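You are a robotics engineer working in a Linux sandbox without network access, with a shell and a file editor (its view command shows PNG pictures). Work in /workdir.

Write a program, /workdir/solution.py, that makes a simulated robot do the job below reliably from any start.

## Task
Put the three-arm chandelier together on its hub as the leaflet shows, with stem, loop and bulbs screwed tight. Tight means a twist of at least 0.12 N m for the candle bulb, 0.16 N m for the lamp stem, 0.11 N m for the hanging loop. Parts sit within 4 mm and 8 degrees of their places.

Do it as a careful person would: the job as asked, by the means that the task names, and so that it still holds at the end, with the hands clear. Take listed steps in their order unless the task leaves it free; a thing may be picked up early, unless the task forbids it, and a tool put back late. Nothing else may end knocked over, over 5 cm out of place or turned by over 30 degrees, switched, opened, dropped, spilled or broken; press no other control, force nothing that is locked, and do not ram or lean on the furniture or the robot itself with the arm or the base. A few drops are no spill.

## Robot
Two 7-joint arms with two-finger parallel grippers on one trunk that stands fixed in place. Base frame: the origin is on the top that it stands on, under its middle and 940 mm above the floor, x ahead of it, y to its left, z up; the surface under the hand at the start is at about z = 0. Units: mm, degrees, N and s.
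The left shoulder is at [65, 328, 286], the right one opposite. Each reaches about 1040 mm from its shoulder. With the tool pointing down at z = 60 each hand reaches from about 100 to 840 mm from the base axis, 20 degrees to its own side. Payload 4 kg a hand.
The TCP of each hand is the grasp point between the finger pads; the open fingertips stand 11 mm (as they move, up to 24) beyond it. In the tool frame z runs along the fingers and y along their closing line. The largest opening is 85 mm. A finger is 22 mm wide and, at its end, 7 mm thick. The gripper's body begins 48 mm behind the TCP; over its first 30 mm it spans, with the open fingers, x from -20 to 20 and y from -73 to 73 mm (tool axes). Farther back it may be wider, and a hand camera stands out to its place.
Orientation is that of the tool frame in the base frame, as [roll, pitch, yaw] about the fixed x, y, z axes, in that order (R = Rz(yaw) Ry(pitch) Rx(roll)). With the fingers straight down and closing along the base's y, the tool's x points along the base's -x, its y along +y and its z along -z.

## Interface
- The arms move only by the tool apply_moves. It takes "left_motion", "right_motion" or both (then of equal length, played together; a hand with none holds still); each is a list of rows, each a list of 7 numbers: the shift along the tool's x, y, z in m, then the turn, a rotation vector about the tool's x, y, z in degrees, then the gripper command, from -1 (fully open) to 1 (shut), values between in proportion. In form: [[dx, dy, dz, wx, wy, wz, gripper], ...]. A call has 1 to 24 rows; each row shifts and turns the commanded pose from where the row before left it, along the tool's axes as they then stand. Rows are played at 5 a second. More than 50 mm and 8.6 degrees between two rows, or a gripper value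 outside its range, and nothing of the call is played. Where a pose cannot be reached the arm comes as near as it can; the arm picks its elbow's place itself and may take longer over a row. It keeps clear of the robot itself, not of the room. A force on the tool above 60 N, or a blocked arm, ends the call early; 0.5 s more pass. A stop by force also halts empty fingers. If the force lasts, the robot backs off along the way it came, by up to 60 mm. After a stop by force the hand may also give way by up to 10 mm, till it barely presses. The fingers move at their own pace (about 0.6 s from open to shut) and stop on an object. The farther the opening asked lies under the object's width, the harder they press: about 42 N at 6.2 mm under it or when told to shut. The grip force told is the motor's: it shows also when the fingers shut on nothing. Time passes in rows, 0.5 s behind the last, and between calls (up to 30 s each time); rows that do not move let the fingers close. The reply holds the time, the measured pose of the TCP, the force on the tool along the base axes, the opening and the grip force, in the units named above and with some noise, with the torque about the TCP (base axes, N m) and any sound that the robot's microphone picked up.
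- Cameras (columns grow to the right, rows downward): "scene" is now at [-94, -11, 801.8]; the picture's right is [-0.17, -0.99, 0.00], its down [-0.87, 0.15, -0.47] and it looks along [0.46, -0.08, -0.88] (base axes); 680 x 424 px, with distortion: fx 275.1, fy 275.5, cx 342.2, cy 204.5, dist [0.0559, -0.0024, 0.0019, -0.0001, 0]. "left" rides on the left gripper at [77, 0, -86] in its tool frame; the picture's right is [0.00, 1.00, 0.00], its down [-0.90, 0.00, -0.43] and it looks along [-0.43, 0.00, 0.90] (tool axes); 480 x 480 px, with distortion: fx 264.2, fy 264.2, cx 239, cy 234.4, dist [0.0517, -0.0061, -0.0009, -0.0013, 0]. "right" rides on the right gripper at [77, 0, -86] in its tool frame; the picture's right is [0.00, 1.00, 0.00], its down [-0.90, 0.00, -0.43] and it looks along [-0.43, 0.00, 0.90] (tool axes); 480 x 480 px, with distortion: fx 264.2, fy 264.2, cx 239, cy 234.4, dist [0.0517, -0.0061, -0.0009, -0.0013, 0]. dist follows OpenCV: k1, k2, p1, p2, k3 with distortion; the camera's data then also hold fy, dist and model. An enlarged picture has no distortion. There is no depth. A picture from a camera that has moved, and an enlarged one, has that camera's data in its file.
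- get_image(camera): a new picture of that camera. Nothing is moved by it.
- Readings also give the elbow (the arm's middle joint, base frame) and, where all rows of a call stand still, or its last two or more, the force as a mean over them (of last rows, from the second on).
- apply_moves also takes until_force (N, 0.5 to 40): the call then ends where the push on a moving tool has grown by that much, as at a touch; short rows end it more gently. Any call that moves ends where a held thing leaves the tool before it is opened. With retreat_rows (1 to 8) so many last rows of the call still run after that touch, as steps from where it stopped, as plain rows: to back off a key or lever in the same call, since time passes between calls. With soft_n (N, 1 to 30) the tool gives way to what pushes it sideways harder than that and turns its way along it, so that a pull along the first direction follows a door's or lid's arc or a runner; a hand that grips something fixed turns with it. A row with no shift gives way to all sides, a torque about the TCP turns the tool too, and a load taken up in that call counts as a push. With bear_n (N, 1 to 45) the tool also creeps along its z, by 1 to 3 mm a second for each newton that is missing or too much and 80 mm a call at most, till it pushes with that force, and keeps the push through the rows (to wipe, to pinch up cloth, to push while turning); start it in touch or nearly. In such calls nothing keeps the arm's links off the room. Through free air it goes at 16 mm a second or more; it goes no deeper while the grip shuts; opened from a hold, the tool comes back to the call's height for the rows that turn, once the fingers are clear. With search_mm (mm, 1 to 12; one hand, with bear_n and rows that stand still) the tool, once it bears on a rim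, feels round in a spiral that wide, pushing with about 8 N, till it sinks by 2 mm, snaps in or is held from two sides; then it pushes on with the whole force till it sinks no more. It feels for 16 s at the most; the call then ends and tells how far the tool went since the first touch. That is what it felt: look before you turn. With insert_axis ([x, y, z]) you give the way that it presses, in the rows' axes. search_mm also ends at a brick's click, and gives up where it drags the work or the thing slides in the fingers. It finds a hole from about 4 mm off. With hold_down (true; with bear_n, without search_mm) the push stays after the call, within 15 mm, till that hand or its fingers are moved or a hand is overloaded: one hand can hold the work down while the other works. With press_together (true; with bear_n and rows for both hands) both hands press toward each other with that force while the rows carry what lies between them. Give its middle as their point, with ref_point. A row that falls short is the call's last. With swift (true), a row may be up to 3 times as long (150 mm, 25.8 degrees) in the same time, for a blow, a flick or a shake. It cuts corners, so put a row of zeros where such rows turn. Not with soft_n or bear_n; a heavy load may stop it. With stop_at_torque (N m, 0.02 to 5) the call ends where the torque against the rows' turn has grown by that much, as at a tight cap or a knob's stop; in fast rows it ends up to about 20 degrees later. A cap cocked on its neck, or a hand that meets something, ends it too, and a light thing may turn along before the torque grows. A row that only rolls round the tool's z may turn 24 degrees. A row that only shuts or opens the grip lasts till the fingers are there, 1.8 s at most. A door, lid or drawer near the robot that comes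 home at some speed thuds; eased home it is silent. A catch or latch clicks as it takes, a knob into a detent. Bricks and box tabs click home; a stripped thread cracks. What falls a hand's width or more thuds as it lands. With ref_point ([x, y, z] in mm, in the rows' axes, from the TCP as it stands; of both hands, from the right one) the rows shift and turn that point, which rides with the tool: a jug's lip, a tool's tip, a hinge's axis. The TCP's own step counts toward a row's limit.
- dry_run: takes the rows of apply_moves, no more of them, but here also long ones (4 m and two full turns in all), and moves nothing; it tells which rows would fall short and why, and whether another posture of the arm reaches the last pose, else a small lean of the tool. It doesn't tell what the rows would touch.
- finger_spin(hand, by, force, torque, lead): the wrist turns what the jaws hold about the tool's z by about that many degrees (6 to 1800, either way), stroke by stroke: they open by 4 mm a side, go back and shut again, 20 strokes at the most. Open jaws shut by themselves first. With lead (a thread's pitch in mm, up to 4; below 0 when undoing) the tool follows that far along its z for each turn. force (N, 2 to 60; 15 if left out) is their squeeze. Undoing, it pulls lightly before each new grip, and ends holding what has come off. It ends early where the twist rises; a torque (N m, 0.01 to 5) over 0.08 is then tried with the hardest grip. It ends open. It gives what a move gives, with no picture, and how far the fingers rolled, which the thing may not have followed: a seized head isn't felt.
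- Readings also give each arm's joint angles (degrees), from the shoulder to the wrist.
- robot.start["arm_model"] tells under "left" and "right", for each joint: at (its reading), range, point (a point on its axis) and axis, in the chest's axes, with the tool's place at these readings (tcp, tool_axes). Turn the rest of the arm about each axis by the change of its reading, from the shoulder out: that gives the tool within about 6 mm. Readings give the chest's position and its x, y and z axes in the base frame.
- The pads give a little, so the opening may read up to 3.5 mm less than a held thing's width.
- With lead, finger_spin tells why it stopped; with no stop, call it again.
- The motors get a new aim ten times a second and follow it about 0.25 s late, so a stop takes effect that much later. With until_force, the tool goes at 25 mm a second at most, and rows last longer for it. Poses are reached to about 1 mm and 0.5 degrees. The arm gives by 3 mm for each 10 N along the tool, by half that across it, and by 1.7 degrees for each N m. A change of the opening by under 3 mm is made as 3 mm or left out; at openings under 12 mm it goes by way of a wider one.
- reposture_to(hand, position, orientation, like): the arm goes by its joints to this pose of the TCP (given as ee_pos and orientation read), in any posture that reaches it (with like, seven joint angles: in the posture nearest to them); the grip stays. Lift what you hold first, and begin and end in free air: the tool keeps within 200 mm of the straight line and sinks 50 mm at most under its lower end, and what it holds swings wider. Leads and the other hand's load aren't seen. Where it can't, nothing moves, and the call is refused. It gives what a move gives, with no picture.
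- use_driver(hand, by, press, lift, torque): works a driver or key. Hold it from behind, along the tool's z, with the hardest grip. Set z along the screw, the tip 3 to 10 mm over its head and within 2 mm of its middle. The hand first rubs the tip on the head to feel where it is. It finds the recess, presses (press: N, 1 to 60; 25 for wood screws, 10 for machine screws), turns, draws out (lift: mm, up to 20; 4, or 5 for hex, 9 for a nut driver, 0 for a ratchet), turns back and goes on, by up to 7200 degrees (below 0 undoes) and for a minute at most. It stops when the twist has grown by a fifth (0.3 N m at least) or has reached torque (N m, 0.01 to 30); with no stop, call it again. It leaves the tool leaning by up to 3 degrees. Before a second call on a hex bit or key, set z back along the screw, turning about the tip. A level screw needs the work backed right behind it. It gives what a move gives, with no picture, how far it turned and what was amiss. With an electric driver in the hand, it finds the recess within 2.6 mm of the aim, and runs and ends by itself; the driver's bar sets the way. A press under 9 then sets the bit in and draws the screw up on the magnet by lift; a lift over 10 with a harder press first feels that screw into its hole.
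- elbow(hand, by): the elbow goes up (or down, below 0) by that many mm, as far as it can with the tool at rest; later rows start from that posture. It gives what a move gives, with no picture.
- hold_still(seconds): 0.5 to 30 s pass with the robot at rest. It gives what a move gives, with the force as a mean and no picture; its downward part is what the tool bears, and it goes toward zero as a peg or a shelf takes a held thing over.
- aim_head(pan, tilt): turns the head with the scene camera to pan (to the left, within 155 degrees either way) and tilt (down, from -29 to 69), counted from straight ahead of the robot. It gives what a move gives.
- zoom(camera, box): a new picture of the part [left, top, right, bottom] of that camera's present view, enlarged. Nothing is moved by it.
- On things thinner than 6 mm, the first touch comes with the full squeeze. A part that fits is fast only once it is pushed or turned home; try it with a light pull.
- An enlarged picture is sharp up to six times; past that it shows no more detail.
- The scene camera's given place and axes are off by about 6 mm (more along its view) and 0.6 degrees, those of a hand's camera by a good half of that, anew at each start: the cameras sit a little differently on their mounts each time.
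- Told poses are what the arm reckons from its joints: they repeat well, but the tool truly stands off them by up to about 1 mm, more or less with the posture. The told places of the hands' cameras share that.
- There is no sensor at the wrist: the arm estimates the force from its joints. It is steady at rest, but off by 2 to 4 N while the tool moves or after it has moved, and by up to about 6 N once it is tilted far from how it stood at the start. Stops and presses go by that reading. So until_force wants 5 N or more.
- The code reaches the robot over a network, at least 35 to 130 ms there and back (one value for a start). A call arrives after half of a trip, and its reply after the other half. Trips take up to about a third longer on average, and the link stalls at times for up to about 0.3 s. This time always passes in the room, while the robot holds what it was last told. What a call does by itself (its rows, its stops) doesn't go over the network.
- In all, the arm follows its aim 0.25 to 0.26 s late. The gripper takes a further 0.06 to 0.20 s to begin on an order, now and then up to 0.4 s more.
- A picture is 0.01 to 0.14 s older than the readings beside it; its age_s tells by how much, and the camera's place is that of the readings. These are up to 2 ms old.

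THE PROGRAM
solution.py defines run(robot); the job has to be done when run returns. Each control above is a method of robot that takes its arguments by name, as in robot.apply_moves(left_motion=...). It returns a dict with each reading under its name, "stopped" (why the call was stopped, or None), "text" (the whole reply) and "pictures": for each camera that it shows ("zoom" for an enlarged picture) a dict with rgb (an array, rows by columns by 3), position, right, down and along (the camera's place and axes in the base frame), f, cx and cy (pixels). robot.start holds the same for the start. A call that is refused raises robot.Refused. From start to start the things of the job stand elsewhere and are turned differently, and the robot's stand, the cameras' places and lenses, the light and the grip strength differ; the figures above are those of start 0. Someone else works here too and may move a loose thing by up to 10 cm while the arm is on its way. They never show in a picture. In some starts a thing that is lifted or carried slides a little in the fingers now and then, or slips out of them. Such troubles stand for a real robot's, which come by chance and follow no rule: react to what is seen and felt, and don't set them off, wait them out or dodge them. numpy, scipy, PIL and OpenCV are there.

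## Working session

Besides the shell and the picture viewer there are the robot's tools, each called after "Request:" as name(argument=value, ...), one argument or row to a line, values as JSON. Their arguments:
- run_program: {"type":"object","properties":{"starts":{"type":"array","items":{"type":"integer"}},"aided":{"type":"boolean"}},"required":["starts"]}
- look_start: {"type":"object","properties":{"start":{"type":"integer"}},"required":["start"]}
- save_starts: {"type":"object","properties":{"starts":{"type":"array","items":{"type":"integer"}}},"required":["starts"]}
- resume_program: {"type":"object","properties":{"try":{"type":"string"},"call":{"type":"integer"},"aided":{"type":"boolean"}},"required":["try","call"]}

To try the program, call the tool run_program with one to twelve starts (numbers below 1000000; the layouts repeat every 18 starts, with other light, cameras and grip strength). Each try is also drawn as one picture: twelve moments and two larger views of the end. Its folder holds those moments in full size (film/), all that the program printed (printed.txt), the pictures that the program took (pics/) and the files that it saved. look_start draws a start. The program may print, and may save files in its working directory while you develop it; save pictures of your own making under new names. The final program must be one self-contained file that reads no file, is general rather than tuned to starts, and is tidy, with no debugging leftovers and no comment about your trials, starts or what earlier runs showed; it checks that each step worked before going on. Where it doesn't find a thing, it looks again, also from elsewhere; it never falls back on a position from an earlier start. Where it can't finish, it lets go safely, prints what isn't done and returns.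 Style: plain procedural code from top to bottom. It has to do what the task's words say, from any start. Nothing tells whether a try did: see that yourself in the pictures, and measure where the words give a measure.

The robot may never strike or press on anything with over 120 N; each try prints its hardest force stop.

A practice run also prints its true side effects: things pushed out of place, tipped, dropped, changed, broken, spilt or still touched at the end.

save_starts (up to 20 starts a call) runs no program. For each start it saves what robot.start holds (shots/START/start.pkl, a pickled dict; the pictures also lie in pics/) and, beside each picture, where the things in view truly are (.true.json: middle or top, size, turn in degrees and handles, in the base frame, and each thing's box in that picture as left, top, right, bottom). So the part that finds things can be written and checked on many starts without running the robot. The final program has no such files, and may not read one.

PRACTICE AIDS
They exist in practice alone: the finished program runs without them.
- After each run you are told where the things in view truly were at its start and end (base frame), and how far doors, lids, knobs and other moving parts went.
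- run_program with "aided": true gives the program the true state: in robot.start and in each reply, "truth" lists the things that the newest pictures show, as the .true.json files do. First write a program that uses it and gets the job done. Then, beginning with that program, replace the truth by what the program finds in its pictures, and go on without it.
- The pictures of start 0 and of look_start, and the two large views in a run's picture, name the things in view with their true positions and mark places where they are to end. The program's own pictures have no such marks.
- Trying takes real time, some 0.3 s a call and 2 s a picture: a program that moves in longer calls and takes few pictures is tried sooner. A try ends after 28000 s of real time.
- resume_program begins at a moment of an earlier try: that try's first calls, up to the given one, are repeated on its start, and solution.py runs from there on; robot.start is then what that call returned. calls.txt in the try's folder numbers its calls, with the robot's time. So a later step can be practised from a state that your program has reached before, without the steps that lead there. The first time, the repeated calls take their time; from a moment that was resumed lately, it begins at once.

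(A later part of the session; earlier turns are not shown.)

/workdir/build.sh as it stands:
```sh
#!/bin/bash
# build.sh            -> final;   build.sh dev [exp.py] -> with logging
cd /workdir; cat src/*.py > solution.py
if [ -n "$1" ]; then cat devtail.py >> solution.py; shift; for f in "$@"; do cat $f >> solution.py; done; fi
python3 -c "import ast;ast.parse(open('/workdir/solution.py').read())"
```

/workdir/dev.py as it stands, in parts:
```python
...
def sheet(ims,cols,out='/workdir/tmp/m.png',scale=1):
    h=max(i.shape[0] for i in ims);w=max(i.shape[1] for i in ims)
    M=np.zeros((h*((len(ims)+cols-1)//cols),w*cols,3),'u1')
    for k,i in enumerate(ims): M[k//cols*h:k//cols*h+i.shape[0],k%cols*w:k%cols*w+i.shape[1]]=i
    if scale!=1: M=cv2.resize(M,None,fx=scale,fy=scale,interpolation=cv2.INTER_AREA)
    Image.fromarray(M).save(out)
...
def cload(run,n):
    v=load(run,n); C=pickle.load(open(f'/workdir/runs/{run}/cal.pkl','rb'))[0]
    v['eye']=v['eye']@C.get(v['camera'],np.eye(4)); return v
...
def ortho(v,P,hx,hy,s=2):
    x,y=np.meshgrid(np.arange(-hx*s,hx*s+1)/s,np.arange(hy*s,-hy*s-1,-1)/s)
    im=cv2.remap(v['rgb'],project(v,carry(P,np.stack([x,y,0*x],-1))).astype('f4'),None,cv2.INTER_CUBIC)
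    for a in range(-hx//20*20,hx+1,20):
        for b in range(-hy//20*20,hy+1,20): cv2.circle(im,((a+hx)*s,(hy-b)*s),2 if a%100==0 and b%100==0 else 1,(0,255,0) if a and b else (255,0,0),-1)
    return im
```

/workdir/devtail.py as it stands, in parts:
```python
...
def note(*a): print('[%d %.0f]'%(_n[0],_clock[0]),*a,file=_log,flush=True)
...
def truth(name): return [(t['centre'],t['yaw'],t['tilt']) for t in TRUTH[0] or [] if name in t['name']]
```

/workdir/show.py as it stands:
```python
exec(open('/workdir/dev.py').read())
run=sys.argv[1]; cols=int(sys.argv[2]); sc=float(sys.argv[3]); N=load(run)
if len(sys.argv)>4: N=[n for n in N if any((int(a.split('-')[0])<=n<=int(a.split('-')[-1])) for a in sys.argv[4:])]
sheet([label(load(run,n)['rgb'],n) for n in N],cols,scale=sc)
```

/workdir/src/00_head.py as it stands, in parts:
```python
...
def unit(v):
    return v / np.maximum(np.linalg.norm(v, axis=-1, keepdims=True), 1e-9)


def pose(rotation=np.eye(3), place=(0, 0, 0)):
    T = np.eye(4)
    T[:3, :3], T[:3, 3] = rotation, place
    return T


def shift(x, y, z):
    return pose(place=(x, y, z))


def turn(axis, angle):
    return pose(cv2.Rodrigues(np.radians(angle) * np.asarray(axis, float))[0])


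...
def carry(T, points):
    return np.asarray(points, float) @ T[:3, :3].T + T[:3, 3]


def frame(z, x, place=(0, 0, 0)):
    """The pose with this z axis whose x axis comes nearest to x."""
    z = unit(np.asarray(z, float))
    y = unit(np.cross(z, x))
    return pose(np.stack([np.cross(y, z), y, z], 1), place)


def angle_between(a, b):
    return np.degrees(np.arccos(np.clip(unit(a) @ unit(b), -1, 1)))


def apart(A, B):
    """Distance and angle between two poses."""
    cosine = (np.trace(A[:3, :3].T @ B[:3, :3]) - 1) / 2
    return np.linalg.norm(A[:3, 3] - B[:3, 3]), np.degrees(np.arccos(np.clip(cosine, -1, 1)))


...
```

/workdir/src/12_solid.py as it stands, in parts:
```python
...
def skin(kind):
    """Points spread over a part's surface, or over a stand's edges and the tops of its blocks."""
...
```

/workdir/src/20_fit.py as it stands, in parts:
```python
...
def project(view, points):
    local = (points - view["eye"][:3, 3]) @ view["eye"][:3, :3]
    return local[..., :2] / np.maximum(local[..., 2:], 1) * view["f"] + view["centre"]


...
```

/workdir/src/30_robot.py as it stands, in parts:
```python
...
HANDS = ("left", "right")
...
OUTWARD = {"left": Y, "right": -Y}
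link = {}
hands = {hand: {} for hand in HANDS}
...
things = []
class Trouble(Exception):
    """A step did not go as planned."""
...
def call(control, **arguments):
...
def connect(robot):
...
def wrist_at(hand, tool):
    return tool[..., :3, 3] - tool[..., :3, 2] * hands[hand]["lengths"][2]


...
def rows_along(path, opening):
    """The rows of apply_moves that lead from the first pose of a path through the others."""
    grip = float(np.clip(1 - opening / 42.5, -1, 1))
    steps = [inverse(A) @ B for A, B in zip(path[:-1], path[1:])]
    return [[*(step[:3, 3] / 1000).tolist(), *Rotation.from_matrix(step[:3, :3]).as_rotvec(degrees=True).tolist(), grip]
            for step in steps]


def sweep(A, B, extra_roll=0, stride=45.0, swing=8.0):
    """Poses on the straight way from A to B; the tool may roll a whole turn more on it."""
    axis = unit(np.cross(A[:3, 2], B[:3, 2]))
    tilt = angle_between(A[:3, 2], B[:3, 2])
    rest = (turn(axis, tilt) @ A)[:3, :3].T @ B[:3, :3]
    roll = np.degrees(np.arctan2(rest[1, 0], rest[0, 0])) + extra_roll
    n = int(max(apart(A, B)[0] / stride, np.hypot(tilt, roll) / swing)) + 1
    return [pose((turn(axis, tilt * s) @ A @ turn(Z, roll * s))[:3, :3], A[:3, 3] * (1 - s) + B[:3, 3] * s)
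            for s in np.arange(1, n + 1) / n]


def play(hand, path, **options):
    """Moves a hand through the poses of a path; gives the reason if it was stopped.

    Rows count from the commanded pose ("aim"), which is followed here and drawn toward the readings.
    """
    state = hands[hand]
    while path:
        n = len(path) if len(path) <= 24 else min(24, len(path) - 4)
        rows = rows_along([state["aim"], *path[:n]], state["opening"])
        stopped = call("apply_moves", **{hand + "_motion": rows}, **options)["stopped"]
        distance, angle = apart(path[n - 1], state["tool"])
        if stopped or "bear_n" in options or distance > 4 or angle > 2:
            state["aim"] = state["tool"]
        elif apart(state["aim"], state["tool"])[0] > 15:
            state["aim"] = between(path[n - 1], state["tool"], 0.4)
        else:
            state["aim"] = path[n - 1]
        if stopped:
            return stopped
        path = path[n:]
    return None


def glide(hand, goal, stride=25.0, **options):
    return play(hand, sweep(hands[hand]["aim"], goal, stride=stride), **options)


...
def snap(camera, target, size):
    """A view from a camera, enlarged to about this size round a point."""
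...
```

View /workdir/tmp/m.png

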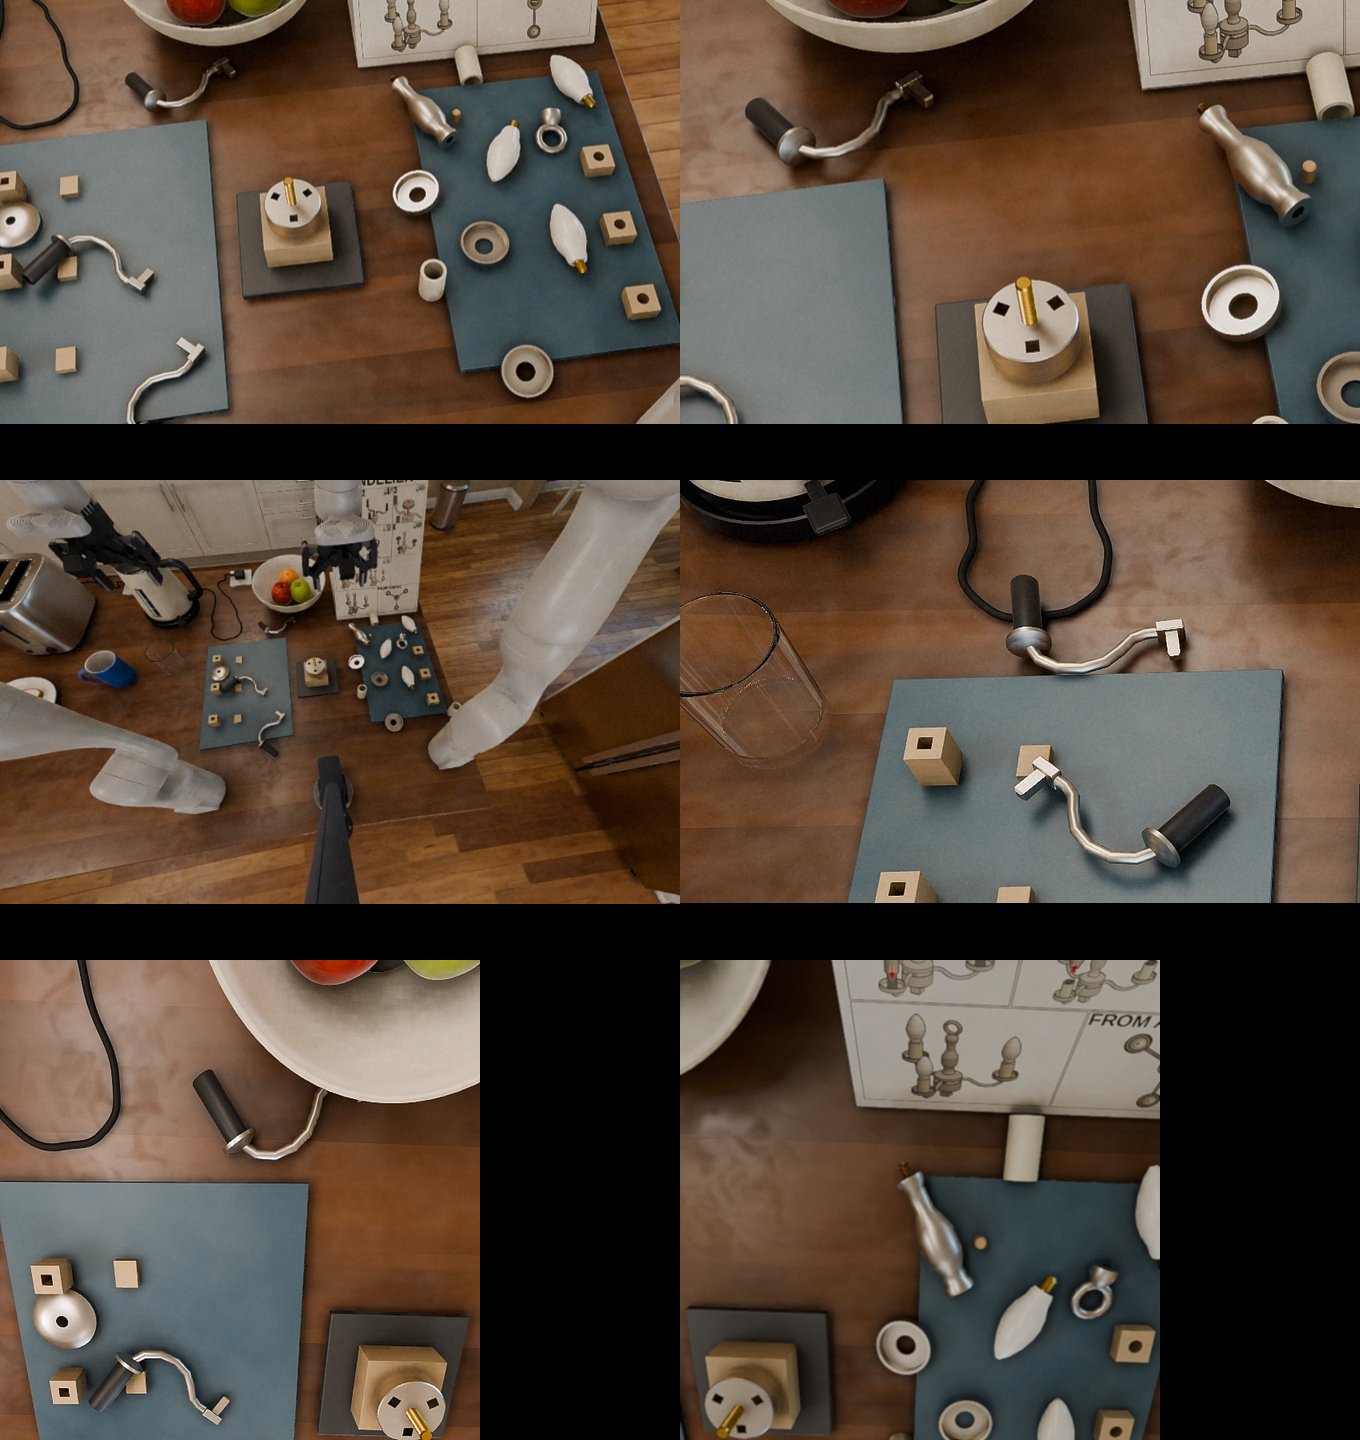

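```bash
cd /workdir && grep -E "J |dry" runs/023_start2/log.txt | head -20 | cut -c1-150; grep -h "J " runs/023_start9/log.txt | tail -2
cat > src/50_moves.py <<'E'
# ---------------------------------------------------------------- getting about

REST_POSTURE = [30, 15, 0, 85, 0, 80, 0]
WATCH_POSTURE = [35, 10, 0, 110, -45, 80, -30]


def lamp():
    return [thing for thing in things if thing["state"] == "fitted"]


def hub_foot():
    return link["hub"]["pose"][:3, 3] * (1, 1, 0)


def raised(hand, tool):
    """The pose lifted to where the hand and its load pass over the lamp, and drawn in to stay in reach."""
    height = max([290.0] + [carry(part["pose"], skin(part["kind"]))[:, 2].max() + 95 for part in lamp()])
    tool = shift(0, 0, max(height - tool[2, 3], 0)) @ tool
    out = wrist_at(hand, tool) - hands[hand]["shoulder"]
    excess = np.hypot(*out[:2]) - np.sqrt(max(690 ** 2 - out[2] ** 2, 0))
    return shift(*-unit(out[:2]) * max(excess, 0), 0) @ tool


def in_reach(hand, legs):
    """Whether the arm can follow these legs, each a pose and the extra roll on the way to it."""
    path = [hands[hand]["aim"]]
    for goal, roll in legs:
        path += sweep(path[-1], goal, roll, 300, 50)
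    rows = rows_along(path[:25], hands[hand]["opening"])
    return "every row is in reach" in call("dry_run", **{hand + "_motion": rows})["text"]


def route(hand, goal, *later):
    """A path over the lamp to the goal, from which the later poses are in reach; None if there is none."""
    state = hands[hand]
    here = state["aim"]
    up, over = raised(hand, here), raised(hand, goal)
    wrist = state["joints"][6] * OUTWARD[hand][1] + roll_between(up, over)
    for roll in sorted((0, 360, -360), key=lambda roll: abs(wrist + roll)):
        legs = [(up, 0), (over, roll), (goal, 0)]
        if abs(wrist + roll) < 290 and in_reach(hand, legs + [(T, 0) for T in later]):
            return (sweep(here, up) + sweep(up, over, roll, swing=8.4) + [over] + sweep(over, goal, stride=35) + [goal])
    return None


def travel(hand, path):
    if not path:
        raise Trouble(f"the {hand} arm finds no way")
    stopped = play(hand, path)
    if stopped or apart(hands[hand]["tool"], path[-1])[0] > 6:
        raise Trouble(f"the {hand} arm did not arrive: {stopped or 'it fell short'}")


def reposture(hand, goal, posture):
    call("reposture_to", hand=hand, position=goal[:3, 3].tolist(), like=posture,
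         orientation=Rotation.from_matrix(goal[:3, :3]).as_euler("xyz", degrees=True).tolist())
    hands[hand]["aim"] = goal


def park(hand, goal, posture):
    """Takes a hand to a pose in free air and the arm to a good posture there."""
    state = hands[hand]
    if max(apart(state["aim"], goal)) < 12:
        return
    path = route(hand, goal)
    if path:
        travel(hand, path)
    else:
        glide(hand, shift(0, 0, 50) @ raised(hand, state["aim"]), 45)
        reposture(hand, shift(0, 0, 50) @ raised(hand, goal), posture)
        glide(hand, goal, 45)
    if abs(state["joints"] - posture).max() > 25:
        reposture(hand, goal, posture)


def rest_pose(hand):
    return frame(-Z, X, 380 * X + 520 * OUTWARD[hand] + 400 * Z)


def watch(hand):
    """Parks a hand on its own side, from where its camera looks at the lamp."""
    out = OUTWARD[hand]
    park(hand, frame(-Z - out, out, hub_foot() + 290 * out + 290 * Z), WATCH_POSTURE)


E
python3 - <<'E'
s=open('/workdir/src/30_robot.py').read()
a=s.index('def sweep'); b=s.index('def play')
s=s[:a]+'''def roll_between(A, B):
    """How far a tool still has to roll about its z after it has tilted from A's z to B's."""
    rest = (turn(unit(np.cross(A[:3, 2], B[:3, 2])), angle_between(A[:3, 2], B[:3, 2])) @ A)[:3, :3].T @ B[:3, :3]
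    return np.degrees(np.arctan2(rest[1, 0], rest[0, 0]))


def sweep(A, B, extra_roll=0, stride=45.0, swing=8.0):
    """Poses on the straight way from A to B; the tool may roll a whole turn more on it."""
    axis = unit(np.cross(A[:3, 2], B[:3, 2]))
    tilt, roll = angle_between(A[:3, 2], B[:3, 2]), roll_between(A, B) + extra_roll
    n = int(max(apart(A, B)[0] / stride, np.hypot(tilt, roll) / swing)) + 1
    return [pose((turn(axis, tilt * s) @ A @ turn(Z, roll * s))[:3, :3], A[:3, 3] * (1 - s) + B[:3, 3] * s)
            for s in np.arange(1, n + 1) / n]


'''+s[b:]
open('/workdir/src/30_robot.py','w').write(s)
E
cat > exp2.py <<'E'
def run(robot):
    connect(robot); TRUTH[0]=robot.start['truth']
    for h in HANDS: reposture(h,rest_pose(h),REST_POSTURE)
    snap('scene',(357,-50,60),450); hy=truth('lamp hub')[0][0][1] if truth('lamp hub') else 2
    link['hub']=dict(kind='hub',pose=shift(357,hy,82),state='fitted'); things.append(link['hub'])
    for y in (-250,250): snap('scene',(620,hy+y,40),480)
    for h in HANDS:
        for y in (130,340):
            G=frame(.45*X-Z,X,hub_foot()+100*X+y*OUTWARD[h]+390*Z); travel(h,route(h,G)); snap(h,G[:3,3],2000); note('J',hands[h]['joints'])
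        watch(h); note('J',hands[h]['joints'])
E
./build.sh dev exp2.py
```

```text
[1 6] J [-5.4  8.2 30.9 81.4 -4.3 91.7 35.9] [121.9 342.  702. ]
[2 12] J [-6.4  7.9 29.  81.7 -3.6 91.3 35.2] [ 120.  -343.   701.8]
[12 18] J [ 43.   19.8  -7.2  79.6   2.3  80.7 -50.1] [168.1 237.1 681.9]
[15 19] J [ 44.6  27.3  -4.6  97.4   2.4  55.4 -50. ] [201.  199.  660.1]
[18 23] J [ 29.3  30.2 -27.5  96.6  15.8  57.2  27.7] [244.9 232.9 650.9]
[21 26] J [ 16.3  36.9 -50.8  96.4  32.   62.2 103.3] [301.2 267.8 625.2]
[24 29] J [ 20.   25.2 -43.9  78.6  17.1  82.9  71.9] [226.9 276.9 668. ]
[27 31] J [-25.6  34.8 -67.2 122.3  14.1  25.1 136. ] [268. 440. 635.]
[30 35] J [ 92.   19.7  26.5 117.9  27.1  37.    1.6] [ 60.8 184.9 681. ]
[33 38] J [ 68.    5.3  41.1  86.8  -3.4  89.2 -27.4] [ 82.9 293.1 704. ]
[37 40] J [ 83.1 -11.3  27.1 100.1   5.2  89.9 -56.4] [ 55.9 410.  698.9]
[40 42] J [ 77.9 -34.4  32.7 107.9  18.1 101.4 -46.2] [ 17.1 560.9 635.2]
[43 44] J [ 98.  -24.4  68.2  94.6  22.6  94.7 -29.8] [ 93.  494.9 670.9]
[47 46] J [130.8 -31.3  96.9  75.7  31.3  98.7 -27.5] [208.9 482.9 649. ]
[50 48] J [163.9 -33.6 105.7  67.6  32.7 100.4 -48.7] [283.  379.9 640. ]
[52 52] J [ 91.9 -32.8  99.3 115.3 -13.5  66.  -76.5] [ 80.1 552.  643. ]
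[54 57] J [ -2.7  13.7  33.4 114.8 -41.8  87.6 -37.9] [162.8 341.2 694.1]
[58 60] J [ 43.2  18.5  -5.5  81.4   1.8  80.2 -48.7] [ 161.1 -243.1  685. ]
[61 62] J [ 43.2  26.4  -5.3  99.1   3.   54.7 -49.8] [ 199.  -205.9  663. ]
[64 66] J [ 27.8  29.4 -28.1  98.4  16.1  56.3  28.3] [ 242.9 -240.8  654.1]
[98 89] J [ -0.1  29.3  62.9 105.  -41.3 107.4 -15.5] [ 270.9 -339.   650. ]
[100 91] J [-11.4  23.2  43.5 104.8 -38.  100.3 -24. ] [ 224.9 -371.2  671. ]
```

Request:
run_program(
  starts=[2,4],
  aided=true,
)

```text
start 2: the program ran to its end; ended at 36 s after 23 calls; force stops 0; side effects: none; picture: runs/024_start2/film.png
truly, at the start (base frame, mm): lamp arm middle [179.0, 266.0, 21.0], turned -131.0 degrees; drip cup middle [161.0, -134.0, 11.0], turned 118.0 degrees; candle sleeve middle [407.0, -242.0, 32.0], turned -43.0 degrees; lamp arm middle [397.0, 215.0, 23.0], turned -130.0 degrees; drip cup middle [248.0, -245.0, 15.0], turned 6.0 degrees; candle sleeve middle [336.0, -213.0, 32.0], turned 46.0 degrees; lamp arm middle [550.0, 248.0, 11.0], turned 99.0 degrees; drip cup middle [481.0, -157.0, 15.0], turned -169.0 degrees; candle sleeve middle [299.0, -130.0, 23.0], turned -123.0 degrees; hub cover middle [215.0, 124.0, 17.0], turned 25.0 degrees; candle bulb middle [250.0, -359.0, 26.0], turned 144.0 degrees; candle bulb middle [305.0, -344.0, 56.0], turned -92.0 degrees; candle bulb middle [512.0, -230.0, 26.0], turned -100.0 degrees; lamp stem middle [467.0, -367.0, 25.0], turned -179.0 degrees; hanging loop middle [367.0, -387.0, 13.0], turned 130.0 degrees; lamp hub middle [357.0, 2.0, 73.0], turned -92.0 degrees
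truly, at the end (base frame, mm): lamp arm middle [179.0, 266.0, 21.0], turned -131.0 degrees; drip cup middle [161.0, -134.0, 11.0], turned 118.0 degrees; candle sleeve middle [407.0, -242.0, 32.0], turned -43.0 degrees; lamp arm middle [397.0, 215.0, 23.0], turned -130.0 degrees; drip cup middle [248.0, -245.0, 15.0], turned 6.0 degrees; candle sleeve middle [336.0, -213.0, 32.0], turned 46.0 degrees; lamp arm middle [550.0, 248.0, 11.0], turned 99.0 degrees; drip cup middle [481.0, -157.0, 15.0], turned -169.0 degrees; candle sleeve middle [299.0, -130.0, 23.0], turned -123.0 degrees; hub cover middle [215.0, 124.0, 17.0], turned 25.0 degrees; candle bulb middle [250.0, -359.0, 26.0], turned 144.0 degrees; candle bulb middle [305.0, -344.0, 56.0], turned -92.0 degrees; candle bulb middle [512.0, -230.0, 26.0], turned -100.0 degrees; lamp stem middle [467.0, -367.0, 25.0], turned -179.0 degrees; hanging loop middle [367.0, -387.0, 13.0], turned 130.0 degrees; lamp trim board middle [353.0, -265.0, 13.0], turned -92.0 degrees
truly, parts that move: kettle lid turns from 0 (shut) to 82 (open) degrees: -0 at the start, -0 to -0 on the way, -0 at the end

start 4: the program ran to its end; ended at 36 s after 23 calls; force stops 0; side effects: none; picture: runs/024_start4/film.png
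truly, at the start (base frame, mm): lamp arm middle [365.0, 170.0, 19.0], turned -169.0 degrees; drip cup middle [216.0, -141.0, 15.0], turned 174.0 degrees; candle sleeve middle [498.0, -155.0, 32.0], turned -21.0 degrees; lamp arm middle [355.0, 410.0, 10.0], turned -20.0 degrees; drip cup middle [538.0, -283.0, 14.0], turned -180.0 degrees; candle sleeve middle [158.0, -275.0, 23.0], turned 66.0 degrees; lamp arm middle [545.0, 174.0, 15.0], turned 177.0 degrees; drip cup middle [436.0, -351.0, 15.0], turned -65.0 degrees; candle sleeve middle [336.0, -103.0, 13.0], turned -4.0 degrees; hub cover middle [271.0, 119.0, 17.0], turned 10.0 degrees; candle bulb middle [278.0, -293.0, 26.0], turned -42.0 degrees; candle bulb middle [342.0, -218.0, 26.0], turned 17.0 degrees; candle bulb middle [378.0, -401.0, 17.0], turned -79.0 degrees; lamp stem middle [533.0, -212.0, 25.0], turned -42.0 degrees; hanging loop middle [335.0, -317.0, 17.0], turned 51.0 degrees; lamp hub middle [357.0, 2.0, 73.0], turned -92.0 degrees
truly, at the end (base frame, mm): lamp arm middle [365.0, 170.0, 19.0], turned -169.0 degrees; drip cup middle [216.0, -141.0, 15.0], turned 174.0 degrees; candle sleeve middle [498.0, -155.0, 32.0], turned -21.0 degrees; lamp arm middle [355.0, 410.0, 10.0], turned -20.0 degrees; drip cup middle [538.0, -283.0, 14.0], turned -180.0 degrees; candle sleeve middle [158.0, -275.0, 23.0], turned 66.0 degrees; lamp arm middle [545.0, 174.0, 15.0], turned 177.0 degrees; drip cup middle [436.0, -351.0, 15.0], turned -65.0 degrees; candle sleeve middle [336.0, -103.0, 13.0], turned -4.0 degrees; hub cover middle [271.0, 119.0, 17.0], turned 10.0 degrees; candle bulb middle [278.0, -293.0, 26.0], turned -42.0 degrees; candle bulb middle [342.0, -218.0, 26.0], turned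 17.0 degrees; candle bulb middle [378.0, -401.0, 17.0], turned -79.0 degrees; lamp stem middle [533.0, -212.0, 25.0], turned -42.0 degrees; hanging loop middle [335.0, -317.0, 17.0], turned 51.0 degrees; lamp trim board middle [353.0, -265.0, 13.0], turned -92.0 degrees
truly, parts that move: kettle lid turns from 0 (shut) to 82 (open) degrees: -0 at the start, -0 to -0 on the way, -0 at the end
```

```bash
cd /workdir && grep -E "J |dry" runs/024_start2/log.txt; cp runs/023_start2/cal.pkl runs/024_start2/; cp runs/023_start4/cal.pkl runs/024_start4/; python3 show.py 024_start2 3 0.75 4-30
```

```text
[8 16] J [ 29.2   3.2  -7.3  93.   16.   64.7 -41. ]
[11 19] J [ 12.1  -6.2  13.1 101.9   1.   60.    0.8]
[14 24] J [ -2.6  14.4  35.6 114.4 -41.2  89.1 -35.9]
[17 28] J [ 28.5   3.8  -8.8  92.3  16.4  65.3 -41.6]
[20 30] J [ 11.1  -6.3  11.4 101.9   1.2  60.1   0.1]
[23 36] J [ -2.7  14.   34.7 114.7 -41.4  88.5 -36.5]
```

View /workdir/tmp/m.png

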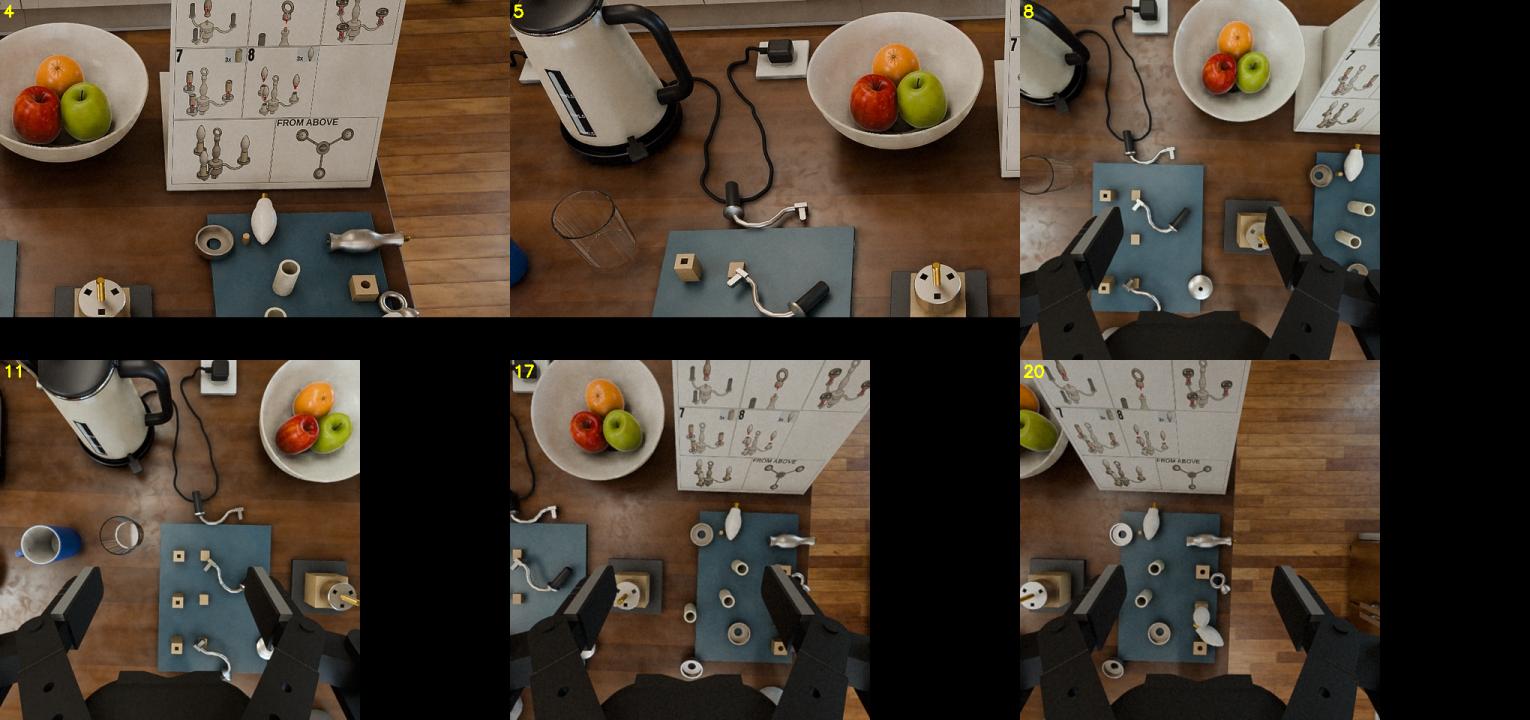

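```bash
cd /workdir && cat > t6.py <<'E'
exec(open('dev.py').read())
run='024_start2'; V={n:cload(run,n) for n in (4,5,8,11,17,20)}; O={17:(510,360),20:(1020,360),8:(1020,0),11:(0,360)}
def tri(**obs):
    A=0;b=0
    for n,p in obs.items():
        n=int(n[1:]); v=V[n]; d=unit(v['eye'][:3,:3]@np.r_[((np.array(p)-O[n])/.75-v['centre'])/v['f'],1]); M=np.eye(3)-np.outer(d,d); A=A+M; b=b+M@v['eye'][:3,3]
    return np.linalg.solve(A,b)
print(tri(v17=(678,489),v20=(1100,489),v8=(1295,130)),tri(v17=(810,494),v20=(1226,494)))
print(tri(v17=(681,457),v20=(1084,455)),tri(v17=(829,461),v20=(1228,461)))
print(tri(v17=(679,407),v20=(1054,407),v8=(1322,48)),tri(v17=(862,412),v20=(1235,412)))
from scipy.optimize import minimize
def circ(p,ns):
    a=np.linspace(0,6.28,200); P=np.c_[p[0]+p[3]*np.cos(a),p[1]+p[3]*np.sin(a),p[2]+0*a]; s=0
    for n in ns: s+=cv2.remap(cv2.GaussianBlur(np.sqrt(V[n]['field'][...,0]+V[n]['field'][...,2]),(0,0),B),project(V[n],P)[None].astype('f4'),None,1).mean()
    return -s
for p,ns in (((720,60,75,118),(8,11,17)),((482,458,92,39),(8,11))):
    for B in (4,2,.7): p=minimize(circ,p,(ns,),method='Nelder-Mead',options=dict(initial_simplex=np.r_[[p],p+np.eye(4)*3])).x
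    print(p)
sheet([ortho(V[n],shift(584,-250,0)@turn(Z,-2)@turn(Y,18)@shift(0,0,150)@frame(-X,-Y),160,180) for n in (17,20)],2)
E
python3 t6.py
```

```text
[ 589.4  -103.26    6.2 ] [ 573.23 -399.93   34.93]
[ 637.42 -112.39   88.73] [ 623.11 -394.09  104.42]
[704.63 -96.73 137.04] [ 673.22 -394.03  177.41]
[717.69  49.    94.67 129.68]
[484.91 457.94  86.38  38.02]
```

View /workdir/tmp/m.png

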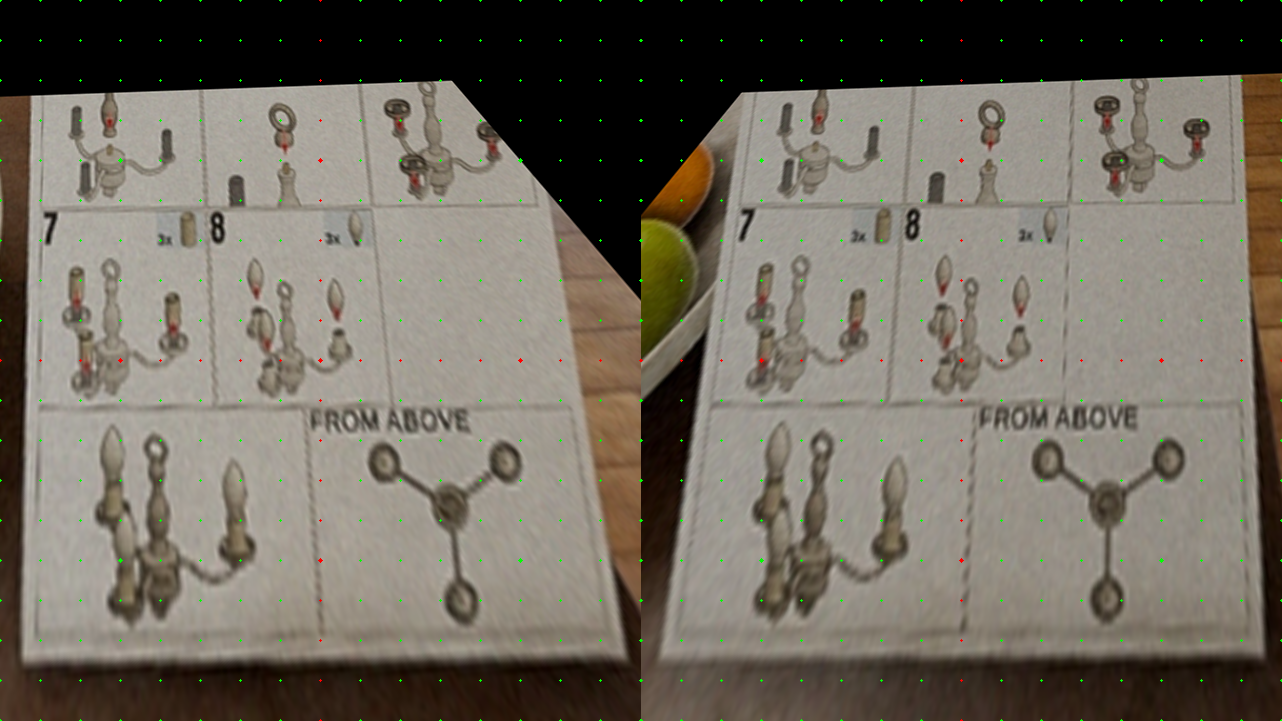

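```bash
cd /workdir && cat > t6.py <<'E'
exec(open('dev.py').read())
run='024_start2'; V={n:cload(run,n) for n in (8,17,20)}
from scipy.optimize import minimize
def P(p): return shift(p[0],-250,0)@turn(Z,p[1])@turn(Y,p[2])
y,z=np.mgrid[-130:130:2,10:250:2]
def c(p):
    I=[cv2.remap(v['rgb'].mean(2).astype('f4'),project(v,carry(P(p),np.stack([0*y,y,z],-1))).astype('f4'),None,1) for v in (V[17],V[20])]
    I=[cv2.GaussianBlur(i,(0,0),1.5)-cv2.GaussianBlur(i,(0,0),12) for i in I]
    return -np.corrcoef(I[0].ravel(),I[1].ravel())[0,1]
p=np.array((583,-2,32.)); r=minimize(c,p,method='Nelder-Mead',options=dict(initial_simplex=np.r_[[p],p+np.eye(3)*3])); print(r.x,r.fun)
sheet([ortho(V[n],P(r.x)@shift(0,0,140)@frame(-X,-Y),180,160) for n in (17,20)],2)
E
python3 t6.py
```

```text
[579.97  -1.64  30.21] -0.956940181108124
```

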